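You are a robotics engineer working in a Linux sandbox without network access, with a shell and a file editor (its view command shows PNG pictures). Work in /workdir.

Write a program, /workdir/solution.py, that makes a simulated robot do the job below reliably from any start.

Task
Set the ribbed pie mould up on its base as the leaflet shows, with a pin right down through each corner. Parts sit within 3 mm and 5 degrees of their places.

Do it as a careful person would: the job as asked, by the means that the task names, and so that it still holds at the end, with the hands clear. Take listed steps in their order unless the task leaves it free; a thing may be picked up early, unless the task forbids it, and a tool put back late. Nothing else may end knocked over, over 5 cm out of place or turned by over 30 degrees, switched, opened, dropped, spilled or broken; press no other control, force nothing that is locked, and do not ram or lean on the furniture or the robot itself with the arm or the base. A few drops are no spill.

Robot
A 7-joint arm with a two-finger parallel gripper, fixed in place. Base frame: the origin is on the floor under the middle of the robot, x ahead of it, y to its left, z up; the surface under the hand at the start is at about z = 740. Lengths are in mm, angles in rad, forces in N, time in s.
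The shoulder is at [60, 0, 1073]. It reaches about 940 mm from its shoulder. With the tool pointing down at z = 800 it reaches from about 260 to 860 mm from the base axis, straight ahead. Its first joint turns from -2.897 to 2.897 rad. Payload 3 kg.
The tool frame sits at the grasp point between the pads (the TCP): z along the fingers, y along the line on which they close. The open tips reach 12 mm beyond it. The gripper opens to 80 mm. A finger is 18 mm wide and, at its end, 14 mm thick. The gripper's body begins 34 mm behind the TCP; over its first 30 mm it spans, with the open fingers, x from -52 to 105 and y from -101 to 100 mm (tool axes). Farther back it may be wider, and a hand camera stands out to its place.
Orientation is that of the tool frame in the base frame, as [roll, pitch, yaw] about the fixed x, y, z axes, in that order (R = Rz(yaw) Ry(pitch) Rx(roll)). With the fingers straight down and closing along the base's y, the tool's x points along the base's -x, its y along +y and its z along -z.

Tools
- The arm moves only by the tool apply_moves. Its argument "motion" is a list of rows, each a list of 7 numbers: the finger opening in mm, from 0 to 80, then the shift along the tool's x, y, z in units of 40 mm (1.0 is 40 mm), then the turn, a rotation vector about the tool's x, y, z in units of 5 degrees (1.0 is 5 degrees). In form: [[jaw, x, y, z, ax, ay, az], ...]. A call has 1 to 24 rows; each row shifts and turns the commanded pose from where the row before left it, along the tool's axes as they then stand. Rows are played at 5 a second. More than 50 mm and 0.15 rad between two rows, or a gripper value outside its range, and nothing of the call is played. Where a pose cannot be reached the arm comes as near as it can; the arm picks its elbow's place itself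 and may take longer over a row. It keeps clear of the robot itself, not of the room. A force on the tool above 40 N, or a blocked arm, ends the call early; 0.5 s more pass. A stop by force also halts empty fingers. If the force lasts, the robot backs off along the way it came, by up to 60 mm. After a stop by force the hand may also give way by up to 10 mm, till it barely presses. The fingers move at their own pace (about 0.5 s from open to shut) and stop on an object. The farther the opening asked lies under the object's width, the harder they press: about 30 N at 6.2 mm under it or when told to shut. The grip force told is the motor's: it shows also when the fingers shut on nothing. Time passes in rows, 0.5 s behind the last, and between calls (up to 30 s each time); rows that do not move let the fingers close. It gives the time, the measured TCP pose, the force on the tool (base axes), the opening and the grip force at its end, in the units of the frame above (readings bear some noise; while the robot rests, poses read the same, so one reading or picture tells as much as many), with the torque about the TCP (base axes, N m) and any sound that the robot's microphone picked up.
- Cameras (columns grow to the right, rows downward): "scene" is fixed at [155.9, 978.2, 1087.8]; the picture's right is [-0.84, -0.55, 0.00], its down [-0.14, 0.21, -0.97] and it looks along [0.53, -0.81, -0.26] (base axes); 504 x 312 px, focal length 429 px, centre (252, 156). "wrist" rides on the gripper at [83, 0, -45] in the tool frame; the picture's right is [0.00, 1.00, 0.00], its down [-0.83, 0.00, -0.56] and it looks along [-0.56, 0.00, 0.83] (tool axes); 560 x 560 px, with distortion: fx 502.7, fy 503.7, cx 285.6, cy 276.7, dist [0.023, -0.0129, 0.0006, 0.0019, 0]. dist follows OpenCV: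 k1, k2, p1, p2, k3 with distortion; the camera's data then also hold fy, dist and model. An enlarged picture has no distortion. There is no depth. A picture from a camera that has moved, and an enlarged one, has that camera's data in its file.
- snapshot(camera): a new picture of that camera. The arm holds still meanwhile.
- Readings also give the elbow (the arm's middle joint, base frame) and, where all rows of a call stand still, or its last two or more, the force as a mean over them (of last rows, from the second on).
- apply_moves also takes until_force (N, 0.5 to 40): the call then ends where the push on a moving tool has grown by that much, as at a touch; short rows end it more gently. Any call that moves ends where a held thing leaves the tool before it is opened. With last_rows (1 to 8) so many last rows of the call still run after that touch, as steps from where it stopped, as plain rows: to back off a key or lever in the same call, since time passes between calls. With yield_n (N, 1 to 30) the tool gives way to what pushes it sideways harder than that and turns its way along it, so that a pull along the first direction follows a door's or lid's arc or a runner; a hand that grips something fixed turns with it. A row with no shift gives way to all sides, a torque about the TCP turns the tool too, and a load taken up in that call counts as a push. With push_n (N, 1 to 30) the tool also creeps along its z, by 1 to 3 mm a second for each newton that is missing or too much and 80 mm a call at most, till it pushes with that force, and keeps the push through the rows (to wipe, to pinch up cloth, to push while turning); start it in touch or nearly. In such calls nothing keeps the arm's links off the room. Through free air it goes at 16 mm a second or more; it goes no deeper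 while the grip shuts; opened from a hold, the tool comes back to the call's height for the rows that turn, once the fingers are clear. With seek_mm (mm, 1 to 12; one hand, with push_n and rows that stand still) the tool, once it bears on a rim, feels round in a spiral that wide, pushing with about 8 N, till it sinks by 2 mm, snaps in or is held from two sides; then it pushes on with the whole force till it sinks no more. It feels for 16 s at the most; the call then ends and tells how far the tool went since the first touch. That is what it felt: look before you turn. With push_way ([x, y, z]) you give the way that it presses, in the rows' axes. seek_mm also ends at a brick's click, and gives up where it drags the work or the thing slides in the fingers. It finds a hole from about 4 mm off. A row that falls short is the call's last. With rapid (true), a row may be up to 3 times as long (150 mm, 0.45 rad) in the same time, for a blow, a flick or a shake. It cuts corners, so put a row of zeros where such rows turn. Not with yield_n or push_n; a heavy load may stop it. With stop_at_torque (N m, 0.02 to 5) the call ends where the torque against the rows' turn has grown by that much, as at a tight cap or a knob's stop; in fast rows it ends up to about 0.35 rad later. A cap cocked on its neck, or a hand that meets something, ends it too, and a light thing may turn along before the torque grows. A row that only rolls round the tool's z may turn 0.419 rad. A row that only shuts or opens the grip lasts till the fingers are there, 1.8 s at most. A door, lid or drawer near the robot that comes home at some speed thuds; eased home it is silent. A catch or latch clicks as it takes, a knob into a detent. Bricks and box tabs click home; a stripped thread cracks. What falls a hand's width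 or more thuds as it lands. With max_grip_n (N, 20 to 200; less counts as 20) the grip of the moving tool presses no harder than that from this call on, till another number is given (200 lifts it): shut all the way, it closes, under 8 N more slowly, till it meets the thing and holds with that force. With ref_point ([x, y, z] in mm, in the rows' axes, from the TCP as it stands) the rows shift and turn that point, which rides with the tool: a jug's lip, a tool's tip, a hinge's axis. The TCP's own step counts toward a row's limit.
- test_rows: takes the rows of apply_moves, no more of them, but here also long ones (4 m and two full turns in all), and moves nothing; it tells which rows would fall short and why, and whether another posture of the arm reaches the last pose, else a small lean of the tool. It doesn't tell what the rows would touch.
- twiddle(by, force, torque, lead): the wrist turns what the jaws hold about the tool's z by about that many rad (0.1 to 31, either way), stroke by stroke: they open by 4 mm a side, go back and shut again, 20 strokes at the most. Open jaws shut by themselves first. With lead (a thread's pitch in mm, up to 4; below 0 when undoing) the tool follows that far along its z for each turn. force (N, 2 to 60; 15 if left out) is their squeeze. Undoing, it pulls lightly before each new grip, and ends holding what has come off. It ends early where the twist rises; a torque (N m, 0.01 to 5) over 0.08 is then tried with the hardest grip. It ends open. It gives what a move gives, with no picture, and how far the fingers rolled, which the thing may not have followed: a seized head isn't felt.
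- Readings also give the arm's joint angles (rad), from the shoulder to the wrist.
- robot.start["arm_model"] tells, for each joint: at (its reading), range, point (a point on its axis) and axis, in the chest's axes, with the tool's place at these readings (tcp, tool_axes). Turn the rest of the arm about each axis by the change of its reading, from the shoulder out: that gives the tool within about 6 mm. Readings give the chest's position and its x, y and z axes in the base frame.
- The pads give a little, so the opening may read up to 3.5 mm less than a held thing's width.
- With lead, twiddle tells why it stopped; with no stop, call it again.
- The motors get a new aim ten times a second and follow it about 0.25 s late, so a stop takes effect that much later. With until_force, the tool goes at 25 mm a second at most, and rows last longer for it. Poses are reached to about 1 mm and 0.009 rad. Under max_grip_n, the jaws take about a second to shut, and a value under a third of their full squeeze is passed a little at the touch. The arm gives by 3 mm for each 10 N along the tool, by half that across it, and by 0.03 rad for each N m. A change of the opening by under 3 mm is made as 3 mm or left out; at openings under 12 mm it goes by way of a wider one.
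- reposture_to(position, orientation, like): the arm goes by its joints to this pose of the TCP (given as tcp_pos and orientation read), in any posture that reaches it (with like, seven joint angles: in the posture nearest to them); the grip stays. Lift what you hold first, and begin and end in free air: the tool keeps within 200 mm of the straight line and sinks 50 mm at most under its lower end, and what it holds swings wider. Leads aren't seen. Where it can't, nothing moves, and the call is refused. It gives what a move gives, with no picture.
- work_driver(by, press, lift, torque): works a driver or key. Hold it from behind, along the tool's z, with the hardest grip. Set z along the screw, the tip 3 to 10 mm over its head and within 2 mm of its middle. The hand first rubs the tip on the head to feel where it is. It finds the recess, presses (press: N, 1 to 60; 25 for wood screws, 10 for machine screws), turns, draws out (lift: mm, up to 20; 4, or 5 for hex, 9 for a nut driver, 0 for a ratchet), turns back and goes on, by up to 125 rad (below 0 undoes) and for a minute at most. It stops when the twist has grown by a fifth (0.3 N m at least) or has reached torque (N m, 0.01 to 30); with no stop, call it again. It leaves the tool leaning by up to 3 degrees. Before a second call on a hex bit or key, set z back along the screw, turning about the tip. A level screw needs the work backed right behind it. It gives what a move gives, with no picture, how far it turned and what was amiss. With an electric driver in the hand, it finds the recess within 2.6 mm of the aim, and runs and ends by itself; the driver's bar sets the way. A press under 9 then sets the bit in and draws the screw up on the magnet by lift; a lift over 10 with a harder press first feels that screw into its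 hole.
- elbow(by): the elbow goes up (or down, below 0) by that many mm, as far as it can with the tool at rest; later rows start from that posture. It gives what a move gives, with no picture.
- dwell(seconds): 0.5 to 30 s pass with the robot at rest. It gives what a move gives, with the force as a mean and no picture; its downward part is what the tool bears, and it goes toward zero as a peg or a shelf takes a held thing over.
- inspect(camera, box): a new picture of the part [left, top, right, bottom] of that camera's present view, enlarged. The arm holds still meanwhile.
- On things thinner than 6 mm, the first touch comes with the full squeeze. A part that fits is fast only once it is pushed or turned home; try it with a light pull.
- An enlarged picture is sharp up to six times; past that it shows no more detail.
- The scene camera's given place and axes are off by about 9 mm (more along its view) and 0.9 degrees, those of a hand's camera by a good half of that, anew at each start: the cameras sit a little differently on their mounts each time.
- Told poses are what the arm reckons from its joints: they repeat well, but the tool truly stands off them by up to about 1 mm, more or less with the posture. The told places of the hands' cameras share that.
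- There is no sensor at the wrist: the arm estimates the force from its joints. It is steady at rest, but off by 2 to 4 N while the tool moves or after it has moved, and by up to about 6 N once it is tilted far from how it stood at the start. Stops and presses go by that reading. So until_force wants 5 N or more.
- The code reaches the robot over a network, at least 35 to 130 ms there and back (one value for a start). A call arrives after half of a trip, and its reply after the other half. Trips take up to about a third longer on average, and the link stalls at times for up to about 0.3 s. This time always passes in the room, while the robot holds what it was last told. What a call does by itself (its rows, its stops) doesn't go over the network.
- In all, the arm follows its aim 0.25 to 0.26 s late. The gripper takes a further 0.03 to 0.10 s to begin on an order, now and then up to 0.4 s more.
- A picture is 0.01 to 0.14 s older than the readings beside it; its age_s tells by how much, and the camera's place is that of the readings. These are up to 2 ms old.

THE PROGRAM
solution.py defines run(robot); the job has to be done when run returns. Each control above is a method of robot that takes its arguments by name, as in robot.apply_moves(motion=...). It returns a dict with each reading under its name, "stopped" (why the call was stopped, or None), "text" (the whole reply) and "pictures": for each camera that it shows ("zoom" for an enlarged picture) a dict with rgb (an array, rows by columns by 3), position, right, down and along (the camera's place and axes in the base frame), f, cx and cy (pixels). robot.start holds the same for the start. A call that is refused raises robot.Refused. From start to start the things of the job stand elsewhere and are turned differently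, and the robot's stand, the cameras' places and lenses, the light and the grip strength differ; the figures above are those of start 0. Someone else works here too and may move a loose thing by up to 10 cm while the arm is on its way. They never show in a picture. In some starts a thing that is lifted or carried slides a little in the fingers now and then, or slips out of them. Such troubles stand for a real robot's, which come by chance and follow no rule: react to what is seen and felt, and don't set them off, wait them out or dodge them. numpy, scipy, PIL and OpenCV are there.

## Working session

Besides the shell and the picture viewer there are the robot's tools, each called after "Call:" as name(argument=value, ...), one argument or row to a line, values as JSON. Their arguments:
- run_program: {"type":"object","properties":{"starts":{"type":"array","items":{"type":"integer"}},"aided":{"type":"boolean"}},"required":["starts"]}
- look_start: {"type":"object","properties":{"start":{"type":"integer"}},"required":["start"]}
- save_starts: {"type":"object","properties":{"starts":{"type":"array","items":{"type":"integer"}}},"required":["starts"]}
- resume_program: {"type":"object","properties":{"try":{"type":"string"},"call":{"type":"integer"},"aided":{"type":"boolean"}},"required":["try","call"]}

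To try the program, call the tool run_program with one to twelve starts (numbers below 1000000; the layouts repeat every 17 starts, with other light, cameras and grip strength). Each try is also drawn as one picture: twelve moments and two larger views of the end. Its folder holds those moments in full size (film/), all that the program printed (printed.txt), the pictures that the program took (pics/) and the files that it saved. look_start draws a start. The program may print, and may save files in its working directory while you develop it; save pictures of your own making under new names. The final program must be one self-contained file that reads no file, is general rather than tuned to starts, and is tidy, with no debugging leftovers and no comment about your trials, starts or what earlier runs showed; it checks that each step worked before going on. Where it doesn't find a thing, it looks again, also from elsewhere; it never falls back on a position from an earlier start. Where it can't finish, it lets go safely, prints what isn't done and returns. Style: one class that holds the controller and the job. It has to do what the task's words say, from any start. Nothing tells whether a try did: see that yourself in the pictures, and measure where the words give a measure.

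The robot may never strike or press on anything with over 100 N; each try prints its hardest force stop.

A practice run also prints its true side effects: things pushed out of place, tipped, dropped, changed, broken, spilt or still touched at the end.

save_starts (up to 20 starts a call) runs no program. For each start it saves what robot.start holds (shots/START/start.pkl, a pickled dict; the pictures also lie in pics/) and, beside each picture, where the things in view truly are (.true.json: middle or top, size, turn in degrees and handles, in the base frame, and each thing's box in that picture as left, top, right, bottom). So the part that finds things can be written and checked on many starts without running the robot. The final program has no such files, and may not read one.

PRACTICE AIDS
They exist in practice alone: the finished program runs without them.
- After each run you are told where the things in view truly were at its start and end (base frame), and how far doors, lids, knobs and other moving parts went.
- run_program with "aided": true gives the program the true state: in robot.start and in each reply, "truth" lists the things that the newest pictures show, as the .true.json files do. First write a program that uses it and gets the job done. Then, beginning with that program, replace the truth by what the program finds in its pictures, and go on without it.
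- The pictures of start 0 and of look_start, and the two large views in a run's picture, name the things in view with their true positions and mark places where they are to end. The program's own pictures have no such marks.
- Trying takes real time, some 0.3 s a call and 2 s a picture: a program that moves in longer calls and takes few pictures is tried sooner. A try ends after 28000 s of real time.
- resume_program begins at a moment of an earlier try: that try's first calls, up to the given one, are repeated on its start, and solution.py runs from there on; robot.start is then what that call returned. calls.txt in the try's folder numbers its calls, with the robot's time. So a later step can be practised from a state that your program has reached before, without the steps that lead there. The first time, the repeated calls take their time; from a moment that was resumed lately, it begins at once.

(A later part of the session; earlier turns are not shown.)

```bash
cd /workdir && sed -n 1,480p dev/p5_job.py
```

```text
# ---------------------------------------------------------------- the job

ORDER = (END, SIDE, PIN)
GRASP_MARGIN, RELEASE_MARGIN = 20.0, 12.0
MOST_SETBACKS, MOST_STEPS = 16, 90
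# Strokes on a fallen pin: how far down its shaft they begin, their angle from it (degrees) and their length.
RAKE_STROKES = [(17, 110, 60), (17, 110, 110), (17, 90, 40), (17, 90, 70), (17, 90, 110), (17, 70, 50), (17, 70, 90),
                (17, 50, 65), (40, 90, 35), (65, 90, 35)]


class MouldJob:
    """The controller and the job.  A step that goes wrong raises RuntimeError; the job then looks anew and goes on."""

    def __init__(self, robot):
        self.robot = robot
        self.note(robot.start)
        self.jaw = 80.0
        self.mount = np.eye(4)
        self.camera = inv(self.tool) @ camera_pose(robot.start["pictures"]["wrist"])
        self.base = self.leaflet = self.holder = self.held = self.warmth = self.last_seen = None
        self.table = TABLE_Z
        self.loose, self.fallen, self.homes, self.lifts, self.strokes = [], [], [], [], []
        # A slot's place is where its part belongs, its pose where that was seen (None while empty), on the base.
        self.slots = [Record(kind=kind, place=upright(at, yaw), pose=None) for kind, at, yaw in (
            [(END, (x, 0, GROOVE_FLOOR), np.pi / 2) for x in (-CORNER_X, CORNER_X)]
            + [(SIDE, (0, y, GROOVE_FLOOR), 0) for y in (-CORNER_Y, CORNER_Y)]
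            + [(PIN, (x, y, GROOVE_FLOOR + PIN_LENGTH), 0) for x in (-CORNER_X, CORNER_X) for y in (-CORNER_Y, CORNER_Y)])]

    # ------------------------------------------------------------ what is known

    def fitted(self):
        return [slot for slot in self.slots if slot.pose is not None]

    def empty(self, kind):
        return [slot for slot in self.slots if slot.kind is kind and slot.pose is None]

    def at_hand(self, kind):
        return [part for part in self.loose if part.kind is kind]

    def unseen(self):
        """The kinds of which a part is not accounted for."""
        parts = self.loose + self.fallen + self.load()
        return [kind for kind in ORDER if sum(part.kind is kind for part in parts) < len(self.empty(kind))]

    def forget(self, part):
        self.last_seen = middle_of(part)
        self.loose, self.fallen = ([other for other in parts if other is not part] for parts in (self.loose, self.fallen))

    def around(self, but=None):
        """All that is known to stand or lie about, besides the mould."""
        return [thing for thing in self.loose + self.fallen + [self.holder, self.leaflet] if thing and thing is not but]

    def things(self, but=None):
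        return self.around(but) + [Record(kind=slot.kind, pose=self.base @ slot.pose) for slot in self.fitted() if slot is not but]

    def obstacles(self, but=None):
        return cloud(self.things(but) + ([] if self.base is None else [Record(kind=BASE, pose=self.base)]))

    def load(self):
        return [Record(kind=self.held.kind, pose=self.tool @ self.held.pose)] if self.held else []

    def off_base(self, point):
        return beside(self.base, BASE_HALF, point)

    def slabs(self):
        """The flat things that a part may lie on, each with its half sides and the height of its top."""
        slabs = [Record(kind=BASE, pose=self.base, half=BASE_HALF, top=BASE_TOP)]
        if self.holder:
            slabs.append(Record(kind=HOLDER, pose=self.holder.pose, half=HOLDER_HALF, top=HOLDER_TOP))
        return slabs

    def floor(self, point):
        """The highest place that a pin's point can come down on, here."""
        tops = [slab.top for slab in self.slabs() if beside(slab.pose, slab.half, point) < SHAFT_R]
        return np.r_[point[:2], self.table + max(tops, default=0)]

    def far_out(self, point):
        """A cost that grows as the point leaves the part of the table on which the things stood."""
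        marks = [T[:2, 3] for T in self.homes + [thing.pose for thing in (self.holder, self.leaflet) if thing]]
        corners = apply(self.base, [(x, y, 0) for x in both_ways(BASE_HALF[:1]) for y in both_ways(BASE_HALF[1:])])[:, :2]
        hull = cv2.convexHull(np.float32(marks + list(corners)))
        return (max(0, -cv2.pointPolygonTest(hull, (float(point[0]), float(point[1])), True)) / 40) ** 2

    # ------------------------------------------------------------ moving

    def note(self, reply):
        self.tool = pose(reply["tcp_pos"], Rotation.from_euler("xyz", reply["orientation"]).as_rotvec())
        self.opening, self.joints = reply["opening"], np.array(reply["joint angles"])

    def play(self, poses, **options):
        """Takes the tool through these poses; tells whether something stopped it."""
        steps = [inv(a) @ b for a, b in zip([self.tool] + poses, poses)]
        rows = [[self.jaw] + np.r_[step[:3, 3] / 40, turn_of(step) / (5 * DEG)].tolist() for step in steps]
        for first in range(0, len(rows), 24):
            reply = self.robot.apply_moves(motion=rows[first:first + 24], **options)
            self.note(reply)
            if self.held and self.opening < 1.0:
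                name, self.held, self.last_seen = self.held.kind.name, None, np.r_[self.tool[:2, 3], self.table]
                raise RuntimeError(f"the {name} slipped out of the fingers")
            if reply["stopped"]:
                return True
        return False

    def glide(self, goal, step=25.0, **options):
        return self.play(straight(self.tool, goal, step), **options)

    def rise(self, by, step=25.0, **options):
        return self.glide(shifted(self.tool, by * EZ), step, **options)

    def jaws(self, opening):
        self.jaw = opening
        self.play([self.tool] * 3)

    def travel(self, goal):
        """Goes to goal by the lowest path that keeps the hand and its load off everything; tells whether it got there."""
        points = self.obstacles()

        def room(T):
            free = gap(T, HAND_BOXES + finger_boxes(max(self.jaw, self.opening)), points)
            return min(free, gap(T @ self.held.pose, self.held.kind.boxes, points)) if self.held else free

        wanted = min(20, room(self.tool) - 2, room(goal) - 2)
        best, best_margin = None, -np.inf
        for rise, pull in sorted(product((0, 40, 90, 160), (0, 60, 130, 220)), key=sum):
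            poses = arched(self.tool, goal, rise, pull)
            margin = min(min(room(T) - wanted, spare_reach(T) - min(0, spare_reach(self.tool))) for T in poses)
            if margin > best_margin:
                best, best_margin = poses, margin
            if margin >= 0:
                break
        if self.play(best):
            raise RuntimeError("the hand was stopped on its way")
        if 2.5 < length(self.tool[:3, 3] - goal[:3, 3]) < 30:
            self.glide(goal)
        return length(self.tool[:3, 3] - goal[:3, 3]) < 5

    def reach(self, goal):
        if not self.travel(goal):
            raise RuntimeError("the arm did not get where it was sent")

    def straighten(self):
        """Brings the elbow back over the arm's plane, before its drift winds a joint up.  For an empty hand, high up."""
        like = self.joints.copy()
        like[[0, 2, 4]] = azimuth(self.tool[:3, 3]), 0, 0
        if abs(self.joints[2]) > 0.35 and not self.held:
            with suppress(self.robot.Refused):
                self.note(self.robot.reposture_to(position=self.tool[:3, 3].tolist(), like=like.tolist(),
                                                  orientation=Rotation.from_matrix(self.tool[:3, :3]).as_euler("xyz").tolist()))

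    def settle(self, goal, points, tolerance=0.35, shake=2.0):
        """Corrects the pose until these points of the tool frame are where goal puts them.

        The joints stick, so each correction comes down from a little aside.
        """
        for _ in range(6):
            error = apply(self.tool, points) - apply(goal, points)
            if length(error * (1, 1, 0.4)).max() < tolerance:
                return
            aside = shifted(goal, (shake, shake, 4)) @ upright((0, 0, 0), 0.01 * shake)
            self.play(straight(self.tool, aside, 25) + [shifted(goal, 3 * EZ), goal])

    def touch_down(self, goal, beyond=10.0):
        """Comes down till it touches, at most so far beyond goal, and eases off; tells how high above goal it ends."""
        if (self.glide(shifted(goal, 8 * EZ), 10, until_force=10)
                or self.glide(shifted(goal, -beyond * EZ), 1.2, until_force=6)):
            self.rise(1.0)
        return self.tool[2, 3] - goal[2, 3]

    # ------------------------------------------------------------ looking

    def look(self):
        picture = self.robot.snapshot(camera="wrist")["pictures"]["wrist"]
        return view_of(picture, self.mount, self.camera, opening=self.opening, load=self.load(), warmth=self.warmth)

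    def open_view(self):
        """Has empty fingers open wide on the next move."""
        if not self.held:
            self.jaw = 80.0

    def look_from(self, T):
        if self.travel(T):
            self.straighten()
        return self.look()

    def aimed(self, point, distance, heading, pitch):
        """The tool pose from which the camera looks at the point, over the top of what is held."""
        T = hand((0, 0, 0), heading, pitch * DEG)
        return shifted(T, point - apply(T @ self.camera, distance * (EZ - 0.2 * bool(self.held) * EY)))

    def look_at(self, point, distance, headings, pitches):
        """Takes a picture of the point from the first of these directions that is open."""
        self.open_view()
        points = self.obstacles()
        poses = [self.aimed(point, distance + more, heading, pitch)
                 for more in (0, 40, 90) for heading in headings for pitch in pitches]
        return self.look_from(min(poses, key=lambda T: strain(T, self.jaw, points, 30)))

    def look_down_at(self, point):
        return self.look_at(point, 340, [azimuth(point)], (14, 7, 0, -7))

    def look_across(self, T, height, distance, pitches):
        """Takes a picture of an oblong thing from one of its long sides."""
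        middle = T[:3, 3] + height * EZ
        headings = sorted((yaw_of(T) + turn for turn in (np.pi / 2, -np.pi / 2)),
                          key=lambda heading: abs(wrap(heading - azimuth(middle))))
        return self.look_at(middle, distance, headings, pitches)

    def look_round(self, point):
        """Takes three pictures of the point's surroundings, from unlike directions that hide little of them."""
        self.open_view()
        points, near = self.obstacles(), point + np.array(list(product(range(-40, 41, 10), range(-40, 41, 10), [0])))
        poses = [self.aimed(point, 280, azimuth(point) + turn * DEG, pitch)
                 for turn in range(-105, 196, 25) for pitch in (24, 10, -4)]
        eyes = np.array([(T @ self.camera)[:3, 3] for T in poses])
        costs = np.array([strain(T, self.jaw, points, 30) + 15 * behind_things(self.things(), Record(pose=pose(eye)), near).mean()
                          for T, eye in zip(poses, eyes)])
        chosen = []
        for _ in range(3):
            chosen.append(poses[costs.argmin()])
            costs += 10 * np.maximum(0, 1 - length(eyes - eyes[costs.argmin()]) / 200) ** 2
        return [self.look_from(T) for T in sorted(chosen, key=lambda T: polar(T)[3])]

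    def sweep(self, middle, stagger=0.0):
        """Yields pictures from high up, on a near and a far arc about this azimuth."""
        self.open_view()
        near = [(turn, 400, 12) for turn in (52, 18, -18, -52)]
        far = [(turn, 650, 5) for turn in (-44, -22, 0, 22, 44)]
        for turn, radius, pitch in near + far:
            heading = middle + (turn + stagger) * DEG
            yield self.look_from(hand(SHOULDER + radius * level(heading), heading, pitch * DEG))

    def find_base(self):
        """Seeks the empty base until a picture shows all of it."""
        start = azimuth(self.tool[:3, 3])
        for view in chain([self.look()], *(self.sweep(start + turn * DEG) for turn in (-20, 40, -80))):
            for patch in base_patches(view)[:2]:
                for _ in range(3):
                    if not 250 < length((patch.pose[:3, 3] - SHOULDER)[:2]) < 950:
                        break
                    close = self.look_at(patch.pose[:3, 3], 410, [azimuth(patch.pose[:3, 3])], (8, 0))
                    base = whole_base(close, self.table)
                    if base is not None:
                        self.warmth = table_warmth(close)
                        return base
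                    patch = (base_patches(close) or [patch])[0]
        raise RuntimeError("the base was not found")

    def calibrate(self):
        """Finds how the camera sits on the hand, from pictures that show the base in different places."""
        base = self.find_base()
        views, seats = [], []
        for self.jaw, turn, pitch, distance, aside in (
                (60, 0, 0, 410, 90), (30, -70, 8, 390, 0), (60, 0, 26, 350, -80),
                (30, 0, 12, 380, 90), (60, 70, 8, 390, -80), (30, 130, 22, 380, 0)):
            heading = azimuth(base[:3, 3]) + turn * DEG
            views.append(self.look_from(self.aimed(base[:3, 3] + aside * level(heading + np.pi / 2), distance, heading, pitch)))
            seats.append(inv(self.tool) @ views[-1].told)
        seat = pose(np.mean(seats, 0)[:3, 3], turn_of(np.mean(seats, 0)))
        for view in views:
            view.tool = view.told @ inv(seat)
        found = fit_mount(views, base)
        if not found:
            raise RuntimeError("the pictures of the base don't agree")
        self.mount, self.base = found
        self.camera, self.table = seat @ self.mount, self.base[2, 3]

    def note_walls(self, views):
        """Adds the standing walls in these pictures to the loose parts, in place of those thought to be there."""
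        screens = [thing for thing in (self.leaflet, self.holder) if thing]
        for kind in (END, SIDE):
            taken = [self.base @ slot.pose for slot in self.fitted() if slot.kind is kind]
            walls = [wall for height in (0, (GROOVE_FLOOR + BASE_TOP) / 2)
                     for wall in walls_in(views, kind, self.table + height, screens)
                     if (self.off_base(wall.pose[:3, 3]) > 0) == (height == 0)
                     and all(length(wall.pose[:2, 3] - T[:2, 3]) > 25 for T in taken)]
            known = [part for part in self.at_hand(kind)
                     if all(length(part.pose[:3, 3] - wall.pose[:3, 3]) > 18 for wall in walls)]
            self.loose = [part for part in self.loose if part.kind is not kind] + (walls + known)[:len(self.empty(kind))]

    def note_holder(self, views):
        """Takes the holder's place over from these pictures, with its pins; tells whether they show it."""
        holder = holder_in(views, self.table)
        if holder and self.holder:
            if holder.pose[:3, 0] @ self.holder.pose[:3, 0] < 0:
                holder.pose = holder.pose @ HALF_TURN
            self.move_holder(holder.pose)
        elif holder:
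            self.holder = holder
            self.loose += [Record(kind=PIN, pose=holder.pose @ pose((x, 0, RING_Z))) for x in HOLDER_HOLES]
        return holder is not None

    def move_holder(self, T):
        change = T @ inv(self.holder.pose)
        for thing in [self.holder] + [pin for pin in self.at_hand(PIN) if self.off_base(pin.pose[:3, 3]) > 0]:
            thing.pose = change @ thing.pose

    def track_holder(self, view):
        """Measures the holder; tells whether it is about where it was."""
        found = fit([view], holder_outline, self.holder.pose, (3, 3, 0.7, 0, 0, 0.02), (5, 2.5, 1.2), orange, self.load())
        if found.support > 0.4:
            self.move_holder(found.pose)
        return found.support > 0.4

    def count_pins(self):
        """Looks which pins stand in the holder."""
        view = self.look_across(self.holder.pose, 60, 290, (0, -6, 6))
        if not self.note_holder([view]):
            self.survey()
            view = self.look_across(self.holder.pose, 60, 290, (0, -6, 6))
            if not self.note_holder([view]):
                raise RuntimeError("the pin holder was not found")
        self.loose = [part for part in self.loose if part.kind is not PIN or self.off_base(part.pose[:3, 3]) == 0]
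        self.loose += pins_in(view, self.holder)

    def note_pin_near(self, point):
        """Looks from all round for a fallen pin near this point."""
        found = fallen_pin(self.look_round(self.floor(point) + 5 * EZ), self.table, self.things())
        if found and found.support > 0.3:
            # The jaws are to close level, whichever way the ring has rolled.
            T = along_axis(found.pose[:3, 3], found.pose[:3, 2])
            self.fallen.append(Record(kind=PIN, pose=T if lies(T) else T @ upright((0, 0, 0), np.pi / 2)))

    def note_fallen_pins(self, views):
        """Looks closer at the brass in these pictures that is no known pin."""
        found = [patch for view in views for patch in patches(view, stray_brass(view, self.things()), self.table + 10, 70, 1)]
        visited = []
        for patch in sorted(found, key=lambda patch: -patch.area):
            spot = patch.pose[:3, 3]
            if PIN in self.unseen() and len(visited) < 3 and all(length(spot - other) > 60 for other in visited):
                visited.append(spot)
                self.note_pin_near(spot)

    def note_fallen_walls(self, views, kind):
        """Looks closer at what may be a wall of this kind that lies flat in these pictures."""
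        guesses = [(fit_lying([view], kind, guess.pose, (6, 3, 1.5, 1), self.things()), guess) for view in views
                   for guess in lying_in(view, kind, self.table, self.things())]
        for rough, part in sorted(guesses, key=lambda pair: -pair[0].support * pair[1].likeness)[:3]:
            if rough.support > 0.3 and kind in self.unseen() and all(
                    length(middle_of(part) - middle_of(other)) > 15 for other in self.fallen):
                found = fit_lying(self.look_round(middle_of(part)), kind, rough.pose, (8, 4, 2, 1, 0.6), self.things())
                if found.support > 0.45:
                    self.fallen.append(Record(kind=kind, pose=found.pose))

    def note_all(self, views):
        self.note_holder(views)
        self.note_walls(views)
        for kind in self.unseen():
            self.note_fallen_pins(views) if kind is PIN else self.note_fallen_walls(views, kind)

    def survey(self):
        """Looks the table over for the leaflet, the pin holder and the parts that are still needed."""
        for stagger in (0, 12, -30, 32):
            views = list(self.sweep(azimuth(self.base[:3, 3]), stagger))
            self.leaflet = leaflet_in(views) or self.leaflet
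            self.note_all(views)
            if not self.unseen():
                break
        self.homes = self.homes or [part.pose for part in self.loose if part.kind is not PIN]

    def seek(self):
        """Looks for the parts that are not accounted for: where one was last seen, then all over the table."""
        if self.last_seen is not None:
            if PIN in self.unseen() and self.holder:
                self.count_pins()
            if self.unseen():
                self.note_all([self.look_down_at(self.last_seen)])
        if self.unseen():
            self.survey()
        self.last_seen = None

    def track_base(self, view):
        """Measures the base, roughly with its walls, then by its own edges; tells whether it is about where it was."""
        rough = fit([view], mould_outline(self.fitted()), self.base, (3, 3, 0.7, 0, 0, 0.02), (4, 2.5, 1.5),
                    others=self.around() + self.load(), play=0.4)
        found = fit([view], base_outline, rough.pose, (1.5, 1.5, 0.5, 0, 0, 0.01), (4, 2, 1, 0.5),
                    others=self.things() + self.load(), play=0.1)
        edges = [np.abs(found.points[:, axis]) > BASE_HALF[axis] - 1 for axis in (0, 1)]
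        there = rough.support > 0.35 and all(found.hits[edge].sum() >= 0.3 * (edge.sum() - 8) for edge in edges)
        if there:
            self.base = found.pose
        return there

    def refind_base(self):
        """Seeks the base from above, round where it was."""
        old = self.base
        for aside in (0, 80, -80):
            view = self.look_down_at(old[:3, 3] + aside * level(azimuth(old[:3, 3]) + np.pi / 2))
            if self.track_base(view):
                return
            for patch in base_patches(view):
                yaw = yaw_of(old) + wrap(yaw_of(patch.pose) - yaw_of(old), np.pi)
                rough = upright((*patch.pose[:2, 3], self.table), yaw)
                self.base = fit([view], base_outline, rough, (20, 20, 1, 0, 0, 0.2), (25, 12, 6, 3)).pose
                if self.track_base(view):
                    return
            self.base = old
        raise RuntimeError("the base is no longer where it was")

    def seated(self, slot, view):
        """The pose on the base of the part that the picture shows in this slot, or None."""
        guess = self.base @ slot.place
        if slot.kind is PIN:
            found = ring_at(view, guess, (2, 1.5, 1.5, 0, 0, 0.15), self.load())
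            there = found.support > 0.3
        else:
            found = best_fit([view], wall_outline(slot.kind, BASE_TOP), guess, [pose((0, y, 0)) for y in (-1.2, 1.2)],
                             (1, 1, 0.3, 0.005, 0.005, 0.015), (2, 1, 0.5, 0.4), others=self.things(but=slot) + self.load())
            seen, bright = glint(view, found.pose, slot.kind)
            there = found.support + bright.sum() / (seen.sum() + 1) > 0.95
        return inv(self.base) @ found.pose if there and length(found.pose[:3, 3] - guess[:3, 3]) < 4 else None

    def check(self):
        """Looks whether all that was put in sits in its place, and measures it anew."""
        doubtful = self.fitted()
        for pitches in ((14, 6, 0), (0, -8), (26, 20)):
            view = self.look_across(self.base, 30, 290, pitches)
            if not self.track_base(view):
                self.refind_base()
                continue
            seats = [(slot, self.seated(slot, view)) for slot in doubtful]
            doubtful = [slot for slot, seat in seats
                        if seat is None or abs(wrap(yaw_of(seat) - yaw_of(slot.place), np.pi)) > 4 * DEG]
            for slot, seat in seats:
                slot.pose = slot.pose if seat is None else seat
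            if not doubtful:
                return view
        for slot in doubtful:
            slot.pose, self.last_seen = None, self.base[:3, 3]
        raise RuntimeError("not all parts sit where they were put")

    # ------------------------------------------------------------ picking a part up

    def open_slots(self, kind):
        """The empty slots, each either way round, as places for a part."""
        return [Record(pose=self.base @ slot.place @ turn, cost=0, slot=slot, on_base=slot.place @ turn)
                for slot in self.empty(kind) for turn in (np.eye(4), HALF_TURN)]

    def free_spots(self, kind):
        """Places where a part can stand and wait: where the walls stood, or the holder's empty holes."""
        if kind is PIN:
            spots = [self.holder.pose @ pose((x, 0, RING_Z)) for x in HOLDER_HOLES]
            points = cloud(self.at_hand(PIN) + self.fallen)
        else:
            spots = [T @ pose((0, aside, 0)) for T in self.homes for aside in (0, -50, 50)]
            points = self.obstacles()
        return [Record(pose=T @ turn, cost=self.far_out(T[:3, 3])) for T in spots
                if gap(T, kind.boxes, points) > 15 for turn in (np.eye(4), HALF_TURN)]

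    def shows(self, kind, held):
        """Whether the camera sees the far tube of a wall that is held so."""
        mouth = apply(inv(self.camera) @ held, (-kind.span, 0, kind.tube[1]))
        return mouth[2] > 30 and -0.36 < mouth[1] / mouth[2] < 0.2

    def plan_grip(self, parts, places):
        """Chooses one of these like parts, and a grip with which it can be taken and brought to one of the places."""
        kind, flat = parts[0].kind, lies(parts[0].pose)
        width = kind.width if any(part is parts[0] for part in self.fallen) else kind.thickness
        clouds = [(part, self.obstacles(but=part), cloud([part])) for part in parts]
        best, least = None, np.inf
        for grip in flat_grips(kind) if flat else grips(kind):
            if grip.cost < least and (flat or kind is PIN or self.shows(kind, grip.held)):
                for (part, points, own), margin in product(clouds, (GRASP_MARGIN - 2, 9) if width > 10 else (GRASP_MARGIN,)):
                    T = part.pose @ grip.hand
                    total = grip.cost + sum(strain(shifted(T, by * EZ), width + margin, points) for by in (0, 45, 90))
                    total += (GRASP_MARGIN - margin) / 2
                    if total < least and gap(T, HAND_BOXES, own) > 5:
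                        total += easiest(places, grip.held, width + RELEASE_MARGIN, points)[0]
                        if total < least:
                            best, least = Record(part=part, grip=grip, width=width, opening=width + margin), total
        return best

    def remeasure(self, part):
        """Measures a loose part from close by, and makes sure that it is still there."""
        view = self.look()
        if lies(part.pose):
            found = fit_lying([view], part.kind, part.pose, (4, 2, 1, 0.5), self.things(but=part))
            there, part.pose = found.support > 0.3, found.pose
        elif part.kind is not PIN:
```

```bash
cd /workdir && sed -n 481,975p dev/p5_job.py
```

```text
            found = best_fit([view], wall_outline(part.kind), part.pose, [pose(2.5 * level(k * np.pi / 4)) for k in range(8)],
                             (2, 2, 1.5, 0, 0, 0.02), (1.5, 0.8, 0.5, 0.4), others=self.things(but=part))
            there, part.pose = found.support > 0.3, found.pose
        elif self.off_base(part.pose[:3, 3]) > 10:
            there = self.track_holder(view)
        else:
            on_base = inv(self.base) @ part.pose
            there, part.pose = self.track_base(view), self.base @ on_base
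        if not there:
            self.forget(part)
            raise RuntimeError(f"the {part.kind.name} is not where it was")

    def take(self, plan):
        """Grips a part as planned and lifts it."""
        part, grip, flat = plan.part, plan.grip, lies(plan.part.pose)
        self.jaw = plan.opening
        self.reach(shifted(part.pose @ grip.hand, 90 * EZ))
        self.remeasure(part)
        free = not self.glide(shifted(part.pose @ grip.hand, 30 * EZ), 12, until_force=10)
        if free:
            self.remeasure(part)
            if flat:
                free = self.touch_down(shifted(part.pose @ grip.hand, -EZ), 3) < 4
            else:
                free = not self.glide(part.pose @ grip.hand, 12, until_force=10)
        if not free:
            self.forget(part)
            raise RuntimeError(f"the fingers met something on their way to the {part.kind.name}")
        if not flat:
            self.remeasure(part)
            self.settle(part.pose @ grip.hand, np.zeros((1, 3)), 0.6, 0)
        slack = inv(part.pose @ grip.hand) @ self.tool
        self.jaws(0.0)
        self.forget(part)
        if not (part.kind.thickness if part.kind is PIN else plan.width) - 2.5 < self.opening < plan.width + 1.5:
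            raise RuntimeError(f"the fingers did not close on the {part.kind.name}")
        taken = shifted(grip.held, -slack[:3, 3] * (1, 0, 1))
        if part.kind is PIN and not flat:
            taken = spun(taken, self.opening)
        self.held = Record(kind=part.kind, pose=taken, taken=taken, width=self.opening + 0.5, tries=0, felt=False)
        self.last_seen = None
        up = EZ if flat else (self.tool @ self.held.pose)[:3, 2]
        self.glide(shifted(self.tool, 35 * up), 10)
        self.glide(shifted(self.tool, (70 if part.kind is PIN else 50) * up))

    def pick(self, kind):
        """Looks at the standing parts of this kind once more, and takes the handiest."""
        if not self.at_hand(kind):
            self.fallen, self.lifts = [], []
            raise RuntimeError(f"no {kind.name} was found that can be taken")
        if kind is PIN:
            self.count_pins()
        else:
            plan = self.plan_grip(self.at_hand(kind), self.open_slots(kind))
            part = plan.part if plan else self.at_hand(kind)[0]
            view = self.look_down_at(part.pose[:3, 3] + 40 * EZ)
            self.forget(part)
            self.note_holder([view])
            self.note_walls([view])
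        parts = [part for part in self.at_hand(kind) if self.off_base(part.pose[:3, 3]) < 30] or self.at_hand(kind)
        plan = parts and self.plan_grip(parts, self.open_slots(kind))
        if not plan:
            raise RuntimeError(f"the {kind.name} is {'out of reach' if parts else 'not where it was'}")
        self.take(plan)

    # ------------------------------------------------------------ putting it in

    def measure_held(self):
        """Measures how the part sits in the hand, where it may have slid down or swung; gives the picture."""
        view, held = self.look(), self.held
        if held.kind is PIN:
            # A slide looks much like a lean.  Unless the pin's reach has been felt, a clear one counts as a slide.
            guess = view.tool @ spun(held.taken, 0)
            slid = best_fit([view], point_outline, guess, [pose((0, 0, -by)) for by in range(4, 22, 4)],
                            (0, 1, 8, 0.02, 0, 0), (3, 2, 1.2, 0.8), orange)
            if not held.felt and slid.support > 0.6 and (inv(guess) @ slid.pose)[2, 3] < -3.5:
                guess = slid.pose
            found = best_fit([view], point_outline, guess, [pose(turn=(0, lean * DEG, 0)) for lean in both_ways(range(3, 30, 3))],
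                             (0.5, 0.7, 0.7, 0.02, 0.03, 0), (2.5, 1.8, 1.2, 0.8), orange, enough=0.62)
        else:
            changes = [inv(held.pose) @ pose(turn=(0, swing * DEG, 0)) @ held.pose @ pose((0, 0, -by))
                       for swing in range(-15, 16, 3) for by in range(0, 22, 3)]
            found = best_fit([view], wall_outline(held.kind), view.tool @ held.pose, changes + [pose(EY), pose(-EY)],
                             (1.5, 0.7, 1.5, 0.01, 0.02, 0.006), (1.5, 0.7, 0.4, 0.25), enough=0.55)
        if found.support > 0.4:
            held.pose = inv(view.tool) @ found.pose
            held.pose = spun(held.pose, held.width) if held.kind is PIN else held.pose
        return view

    def easiest(self, places, but=None):
        strain, place = easiest(places, self.held.pose, self.held.width + RELEASE_MARGIN, self.obstacles(but))
        if strain == np.inf:
            raise RuntimeError(f"there is no room to put the {self.held.kind.name} down")
        return place

    def holding_at(self, place, above, aside=0.0):
        """The tool pose that has the held part above this place on the base, and aside of it, outward."""
        outward = unit(place[:3, 3] * (1, 1, 0))
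        return self.base @ shifted(place, above * EZ + aside * outward) @ inv(self.held.pose)

    def hover(self, above, aside=0.0):
        """Brings the held part over a slot; gives the slot and the part's place on the base."""
        for _ in range(3):
            place = self.easiest(self.open_slots(self.held.kind))
            self.reach(self.holding_at(place.on_base, above, aside))
            if self.track_base(self.measure_held()):
                return place.slot, place.on_base
            self.refind_base()
        raise RuntimeError("the base can't be made out")

    def height_over(self, place):
        return (inv(self.base) @ self.tool @ self.held.pose)[2, 3] - place[2, 3]

    def release(self):
        width, self.held = self.held.width, None
        self.jaws(min(80.0, width + RELEASE_MARGIN))
        self.rise(30, 10)
        self.rise(50)

    def put_wall(self):
        """Stands the held wall in the groove.  A side comes in from outside, between the tubes of the ends."""
        kind = self.held.kind
        aside = 14.0 if kind is SIDE else 0.0
        slot, place = self.hover(80, aside)
        place = shifted(place, 0.25 * unit(place[:3, 3] * (1, 1, 0)))
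        if kind is SIDE:
            tubes = np.concatenate([apply(end.pose, [(-END.span, 0, 20), (END.span, 0, 20)]) for end in self.slots[:2]])
            place[0, 3] = tubes[tubes[:, 1] * place[1, 3] > 0, 0].mean()
        clear = BASE_TOP - GROOVE_FLOOR + 3
        for _ in range(3):
            if self.glide(self.holding_at(place, clear + 4, aside), 12, until_force=10):
                self.rise(8, 4)
                self.measure_held()
                continue
            self.track_base(self.measure_held())
            self.settle(self.holding_at(place, clear, aside), apply(self.held.pose, [(-kind.span, 0, 0), (kind.span, 0, 0)]))
            if not aside or not self.glide(self.holding_at(place, clear), 2, until_force=8):
                self.rise(-self.height_over(place) - 5, 1, until_force=6)
                if 3 <= self.height_over(place) < clear:
                    self.play([self.tool] * 3, push_n=8, seek_mm=2)
            if self.height_over(place) < 3:
                slot.pose = place
                self.rise(1.0)
                return self.release()
            self.rise(clear + 1 - self.height_over(place), 4)
        self.glide(self.holding_at(place, self.height_over(place), aside), 4)
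        raise RuntimeError(f"the {kind.name} did not go into the groove")

    def put_pin(self):
        """Pushes the held pin down through a corner."""
        slot, place = self.hover(WALL_TOP + 40)
        for _ in range(3):
            self.glide(self.holding_at(place, WALL_TOP + 13), 12, until_force=10)
            view = self.measure_held()
            self.track_base(view)
            corner = self.base @ pose((*place[:2, 3], GROOVE_FLOOR + WALL_TOP))
            mouth = fit([view], mouth_outline, corner, (1.5, 1.5, 0.3, 0, 0, 0), (2.5, 1.2, 0.6, 0.3), others=self.load())
            if mouth.support > 0.35:
                place[:2, 3] = apply(inv(self.base), mouth.pose[:3, 3])[:2]
            self.settle(self.holding_at(place, WALL_TOP + 5), apply(self.held.pose, [(0, 0, -PIN_LENGTH)]), 0.4)
            if not self.rise(7 - self.height_over(place), 3, until_force=10):
                self.rise(-self.height_over(place) - 7, 1, until_force=7)
            height = self.height_over(place)
            if height < 8:
                slot.pose = place
                self.rise(1.0)
                return self.release()
            if height > WALL_TOP - 8:
                # Where the point met the top of the corner tells how far down the pin really reaches.
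                slide = (inv(self.held.taken) @ self.held.pose)[2, 3] + WALL_TOP - 1 - height
                self.held.taken, self.held.felt = self.held.taken @ pose((0, 0, slide)), True
            self.rise(max(WALL_TOP + 8 - height, 10), 8)
        raise RuntimeError("the pin did not go down through the corner")

    def put_in(self):
        self.held.tries += 1
        if self.held.kind is PIN:
            self.put_pin()
        else:
            self.put_wall()
        self.check()

    # ------------------------------------------------------------ putting things right

    def set_aside(self):
        """Puts the held part down where it can wait."""
        kind, flat = self.held.kind, lies(self.tool @ self.held.pose)
        try:
            place = self.easiest(self.ramps(kind) if flat else self.free_spots(kind))
        except RuntimeError:
            return self.let_go()
        for aside in (0, 2, -2):
            self.reach(shifted(place.pose @ inv(self.held.pose), (45 if kind is PIN and not flat else 85) * EZ))
            view = self.look() if flat else self.measure_held()
            if kind is PIN and not flat:
                change = inv(self.holder.pose) @ place.pose
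                self.track_holder(view)
                place.pose = self.holder.pose @ change
            if down := self.touch_down(place.pose @ pose((aside, 0, 0)) @ inv(self.held.pose)) < 4:
                break
        self.release()
        self.last_seen = place.pose[:3, 3]
        if down:
            (self.fallen if flat else self.loose).append(Record(kind=kind, pose=place.pose))

    def let_go(self):
        """Lowers the held part, however it hangs, onto a free bit of the table and opens the hand."""
        points = self.obstacles()
        spots = [self.base[:3, 3] + far * level(turn * DEG) for far in (160, 230) for turn in range(0, 360, 20)]
        spot = min(spots, key=lambda spot: strain(hand(spot + 30 * EZ, azimuth(spot)), 40, points) + self.far_out(spot)
                   - min(140, length(points - spot).min()) / 15)
        self.reach(hand(spot + 170 * EZ, azimuth(spot)))
        self.rise(-170, 4, until_force=8)
        self.release()
        self.last_seen = spot

    def take_out(self, near):
        """Takes one of the parts that came last out of the mould again, the nearest to this point."""
        kind = self.fitted()[-1].kind
        slot = min((slot for slot in self.fitted() if slot.kind is kind),
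                   key=lambda slot: length(apply(self.base, slot.place[:3, 3]) - near))
        part, slot.pose = Record(kind=kind, pose=self.base @ slot.pose), None
        self.loose.append(part)
        plan = self.plan_grip([part], self.free_spots(kind))
        if not plan:
            raise RuntimeError(f"the {kind.name} can't be taken out")
        self.take(plan)

    def ramps(self, kind, but=None):
        """Places where a part can lie with its foot toward an edge of the base, to be swung up about that edge."""
        points, places = cloud(self.things(but)), []
        for side, along, run in product(range(4), (0, 25, -25), (8,) if kind is PIN else (28, 60)):
            angle = yaw_of(self.base) + side * np.pi / 2
            out = level(angle)
            edge = self.base[:3, 3] + BASE_HALF[side % 2] * out + along * np.cross(EZ, out)
            at_edge, start = (lying(kind, edge + (kind.foot + by) * out + kind.rest * EZ, angle + np.pi / 2) for by in (0, run))
            if kind is PIN:
                start = start @ pose((0, 0, -PIN_LENGTH), (-5 * DEG, 0, 0)) @ pose((0, 0, PIN_LENGTH))
            place = Record(pose=start, out=out, run=run, cost=abs(along) / 50 + self.far_out(edge + (run + 85) * out))
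            if kind is not PIN:
                place.upright = upright(edge + FOOT_HALF * out, angle + np.pi / 2)
                way = [(WALL_TOP + run + 8, 0), (WALL_TOP, 0), (45, 40), (7, 56)]
                pushes = [[on_tips(edge + (r + FINGER_HALF) * out + z * EZ, heading, 0) for r, z in way]
                          for heading in (angle, angle + np.pi)]
                cost, place.push = min(((sum(strain(T, 0, points) for T in poses), poses[0]) for poses in pushes),
                                       key=lambda option: option[0])
                place.cost += cost + min(strain(place.upright @ grip.hand, kind.thickness + GRASP_MARGIN, points)
                                         for grip in grips(kind) if grip.cost < 1)
            if place.cost < np.inf and min(gap(T, kind.boxes, points) for T in (at_edge, start)) > 8:
                places.append(place)
        return places

    def swing_up(self, place, across, up):
        """Pushes a lying part against the base's edge and swings it upright: the tool goes so far across and up."""
        if not self.glide(shifted(self.tool, -(place.run + 20) * place.out), 2, until_force=8):
            raise RuntimeError("the base's edge was not met")
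        start, lift = self.tool, 0.4 * up
        self.play([start] * 4 + straight(start, shifted(start, lift * EZ), 1.6), push_n=8,
                  push_way=(-place.out @ start[:3, :3]).tolist())
        lean, heading = lean_and_heading(start)
        top = start[:3, 3] - across * place.out + up * EZ
        first, rest = np.arcsin(lift / up), (self.tool[:3, 3] - top) @ place.out
        poses = [shifted(pose(turn=lean * np.cos(angle) / np.cos(first)) @ hand((0, 0, 0), heading),
                         top + rest * np.cos(angle) / np.cos(first) * place.out - up * (1 - np.sin(angle)) * EZ)
                 for angle in np.linspace(first, np.pi / 2, 21)[1:]]
        if self.play(poses, until_force=20):
            raise RuntimeError("the part jammed on its way up")

    def stand_up(self, plan):
        """Takes a fallen part to the base's edge and stands it up there.  A pin then goes straight to its corner."""
        kind = plan.part.kind
        self.take(plan)
        if not lies(plan.part.pose):
            return
        place = self.easiest(self.ramps(kind))
        self.reach(shifted(place.pose @ inv(self.held.pose), 85 * EZ))
        self.touch_down(place.pose @ inv(self.held.pose))
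        self.last_seen = place.pose[:3, 3]
        if kind is PIN:
            ring = self.held.pose[:3, 3]
            turned = inv(hand((0, 0, 0), lean_and_heading(self.tool)[1])) @ upright((0, 0, 0), yaw_of(place.pose))
            self.swing_up(place, PIN_LENGTH - SHAFT_R, PIN_LENGTH)
            self.held.pose = shifted(turned, ring)
            self.glide(shifted(self.tool, 30 * place.out + 8 * EZ), 10)
            view = self.look()
            tilts = [pose(turn=(tilt * DEG, 0, 0)) for tilt in both_ways(range(4, 25, 4))]
            found = best_fit([view], point_outline, view.tool @ self.held.pose, tilts,
                             (1, 1.5, 1.5, 0.1, 0.1, 0.02), (4, 2, 1.2, 0.6), orange, enough=0.7)
            if found.support < 0.45:
                self.release()
                raise RuntimeError("the pin did not stand up")
            self.held.pose = self.held.taken = spun(inv(view.tool) @ found.pose, self.held.width)
            self.rise(95)
        else:
            self.release()
            self.jaws(0.0)
            self.reach(shifted(place.push, 60 * EZ))
            if self.touch_down(place.push) > 4:
                raise RuntimeError(f"the fingers did not get behind the {kind.name}")
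            self.swing_up(place, WALL_TOP - FOOT_HALF - 1, 56)
            self.glide(shifted(self.tool, 8 * place.out), 4)
            self.rise(60)
            self.loose.append(Record(kind=kind, pose=place.upright))

    def plan_lift(self, part):
        return self.plan_grip([part], self.ramps(part.kind, but=part) if lies(part.pose) else self.open_slots(part.kind))

    def stays_clear(self, part, T, shape, by):
        """Whether a flat shape at T, shifted along by, comes away from everything but this part and what it is on."""
        spot = apply(T, np.mean(shape, 0))
        fences = [thing for thing in self.things(but=part) if thing.kind is not HOLDER]
        fences = cloud(fences + [slab for slab in self.slabs() if beside(slab.pose, slab.half, spot) > 0])
        fences = fences[fences[:, 2] < self.table + 70] * (1, 1, 0) + spot[2] * EZ
        touches = [(gaps(shifted(T, share * by), [shape], fences) == 0).sum() for share in np.linspace(0, 1, 20)]
        return max(touches) == touches[0] and touches[-1] == 0

    def best_stroke(self, part, strokes):
        """The stroke that should leave a fallen part easiest to grip, and was not tried before; or None.

        A stroke has a start, a way (by), the pose in which it should leave the part (end), and the shapes that it moves.
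        """
        points = self.obstacles(but=part)
        for stroke in strokes:
            goal = apply(stroke.end, (0, 0, part.kind.middle))
            stroke.cost += self.far_out(goal) + length(stroke.by) / 100 - min(120, length(points - goal).min()) / 12
            stroke.cost += min(8, min(grip.cost + strain(stroke.end @ grip.hand, part.kind.width + GRASP_MARGIN, points)
                                      for grip in flat_grips(part.kind) if grip.cost < 2))
            stroke.cost += 4 * sum(length(old.start - stroke.start) < 8 and unit(old.by) @ unit(stroke.by) > 0.9
                                   for old in self.strokes)
        return next((stroke for stroke in sorted(strokes, key=lambda stroke: stroke.cost)
                     if all(self.stays_clear(part, T, shape, stroke.by) for T, shape in stroke.shapes)), None)

    def laid_flat(self, part, by, head):
        """The pose of a fallen part, moved so and laid on the table with its top in the direction head."""
        return lying(part.kind, np.r_[(middle_of(part) + by)[:2], self.table + part.kind.rest],
                     np.arctan2(head[1], head[0]) + np.pi / 2)

    def plan_rake(self, part):
        """A stroke with a held pin's point that draws a fallen pin clear.

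        Caught in the crook under its ring, the pin follows and trails its shaft.  Farther down it is only pushed aside.
        """
        ring, axis = part.pose[:3, 3], part.pose[:3, 2]
        if np.all(np.abs(apply(inv(self.base), ring - 30 * axis)[:2]) < (CORNER_X, CORNER_Y)) and not self.empty(SIDE):
            return None
        heading, strokes = np.arctan2(axis[1], axis[0]), []
        for side, aside, (down, angle, far) in product((1, -1), (8, 5.5), RAKE_STROKES):
            start = self.floor(ring - down * axis - side * aside * level(heading + np.pi / 2))
            by = far * level(heading + side * angle * DEG)
            trail = 2 * np.arctan(np.tan(angle * DEG / 2) * np.exp(-far / 65)) if down < 20 else angle * DEG
            end = self.laid_flat(part, by * (down < 50), level(heading + side * (angle * DEG - trail)))
            shapes = [(pose(start), box(4, 5.5, -1, 1))] + [(pose(ring), box(9, 9, -1, 1))] * (down < 50)
            if -3 < (ring - down * axis - start)[2] < 35:
                strokes.append(Record(start=start, by=by, end=end, shapes=shapes, cost=down / 10 + 8 / aside))
        return self.best_stroke(part, strokes)

    def rake(self, part, stroke):
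        """Makes the stroke with the point of a pin that stood in the holder or, failing that, in the mould."""
        if not self.held and self.at_hand(PIN):
            self.pick(PIN)
        elif not self.held:
            self.take_out(stroke.start)
        leans = [np.zeros(3)] + [12 * DEG * level(turn * DEG) for turn in range(0, 360, 45)]
        places = [Record(pose=pose(stroke.start, lean) @ upright(PIN_LENGTH * EZ, turn * DEG), cost=5 * length(lean))
                  for lean in leans for turn in range(0, 360, 30)]
        points = self.obstacles(but=part)
        for place in places:
            place.cost += strain(shifted(place.pose, stroke.by) @ inv(self.held.pose), self.held.width, points)
        place = self.easiest(places, part)
        self.reach(shifted(place.pose, 105 * EZ) @ inv(self.held.pose))
        self.measure_held()
        for nudge in (0, 2, -2, 4):
            goal = shifted(place.pose, nudge * unit(stroke.by)) @ inv(self.held.pose)
            self.glide(shifted(goal, 14 * EZ), 12, until_force=10)
            self.settle(shifted(goal, 14 * EZ), apply(self.held.pose, [(0, 0, -PIN_LENGTH)]), 0.6)
            if self.touch_down(goal) < 3:
                break
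        self.forget(part)
        self.last_seen = apply(stroke.end, (0, 0, -30))
        floors = [self.floor(stroke.start + s * stroke.by) for s in np.linspace(0, 1, int(length(stroke.by) / 3))]
        stations = [shifted(self.tool, at - stroke.start) for at in floors]
        self.play([T for a, b in zip(stations, stations[1:]) for T in straight(a, b, 4)], until_force=8)
        self.glide(shifted(self.tool, 8 * EZ - 2 * unit(stroke.by)), 4)
        self.rise(100)
        self.note_pin_near(self.last_seen)

    def plan_drag(self, part):
        """A stroke with the fingertips on a fallen wall that draws it clear."""
        start, head = middle_of(part), part.pose[:3, 2]
        shapes = [(self.laid_flat(part, 0, head), box(part.kind.span + 4, 1, 2, WALL_TOP - 2))]
        ways = [far * level(turn * DEG) for turn in range(0, 360, 20) for far in (50, 100)]
        stroke = self.best_stroke(part, [Record(start=start, by=by, end=self.laid_flat(part, by, head), shapes=shapes, cost=0)
                                         for by in ways])
        if stroke:
            points = cloud(self.things(but=part))
            poses = [on_tips(start + 2 * EZ, turn * DEG, pitch) for turn in range(0, 360, 30) for pitch in FLAT_PITCHES]
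            cost, stroke.hand = min(((sum(strain(shifted(T, by), 0, points) for by in (0 * EZ, 60 * EZ, stroke.by)), T)
                                     for T in poses), key=lambda option: option[0])
            return stroke if cost < np.inf else None

    def drag(self, part, stroke):
        self.jaws(0.0)
        self.reach(shifted(stroke.hand, 90 * EZ))
        self.forget(part)
        if self.touch_down(stroke.hand) < 6:
            self.play([self.tool] * 3 + straight(self.tool, shifted(self.tool, stroke.by), 5), push_n=6,
                      push_way=(-self.tool[2, :3]).tolist())
            self.last_seen = self.last_seen + stroke.by
        self.rise(90)

    def rescue(self, part):
        """Takes the next step with a fallen part: stands it up, draws it clear or makes room; tells whether it did."""
        spot = middle_of(part)
        in_the_way = self.off_base(spot) < 40
        if part.kind is PIN and (self.empty(END) or self.empty(SIDE)) and not in_the_way:
            return False
        plan_stroke, make_stroke = (self.plan_rake, self.rake) if part.kind is PIN else (self.plan_drag, self.drag)
        if sum(length(old - spot) < 15 for old in self.lifts) < 2 and (plan := self.plan_lift(part)):
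            if self.held:
                return False
            self.lifts.append(spot)
            self.stand_up(plan)
        elif stroke := plan_stroke(part):
            self.strokes.append(stroke)
            make_stroke(part, stroke)
        elif in_the_way and self.fitted():
            if not self.held:
                self.take_out(spot)
            self.set_aside()
        else:
            return False
        return True

    def regroup(self):
        """After a setback: lifts the hand clear and looks the mould over."""
        if self.tool[2, 3] < self.table + 150:
            if not self.held:
                self.jaws(min(80.0, self.opening + RELEASE_MARGIN))
            self.rise(self.table + 150 - self.tool[2, 3], 12)
        if self.base is not None:
            view = self.check()
            if PIN in self.unseen():
                seats = [self.seated(slot, view) for slot in self.empty(PIN)]
                self.loose += [Record(kind=PIN, pose=self.base @ seat) for seat in seats if seat is not None]

    # ------------------------------------------------------------ the whole

    def advance(self):
        """Takes the next step toward the finished mould."""
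        if self.base is None:
            self.calibrate()
        kind = next(kind for kind in ORDER if self.empty(kind))
        blocked = any(slot.kind.rank > kind.rank for slot in self.fitted())
        if self.unseen() and (self.last_seen is not None or not (self.held or self.at_hand(kind))):
            self.seek()
        if self.held:
            sound = self.held.tries < 2 and not lies(self.tool @ self.held.pose)
            if sound and self.held.kind is PIN and any(self.rescue(part) for part in self.fallen if part.kind is PIN):
                return
            if sound and self.held.kind is kind and not blocked:
                self.put_in()
            else:
                self.set_aside()
        elif blocked:
            self.take_out(apply(self.base, self.empty(kind)[0].place[:3, 3]))
        elif not any(self.rescue(part) for part in self.fallen):
            self.pick(kind)

    def run(self):
        setbacks, troubled = 0, False
        for _ in range(MOST_STEPS):
            try:
                if troubled:
                    troubled = False
                    self.regroup()
                if setbacks >= MOST_SETBACKS or len(self.fitted()) == len(self.slots):
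                    break
                self.advance()
            except (RuntimeError, self.robot.Refused) as trouble:
                print(f"Setback: {trouble}.")
                setbacks, troubled = setbacks + 1, True
        for way in (self.set_aside, self.let_go, self.release):
            with suppress(RuntimeError, self.robot.Refused):
                if self.held:
                    way()
        left = [f"{len(self.empty(kind))} {kind.name}(s)" for kind in ORDER if self.empty(kind)]
        print(f"Not done: {', '.join(left)} not in place." if left else "The mould is set up.")


def run(robot):
    MouldJob(robot).run()
```

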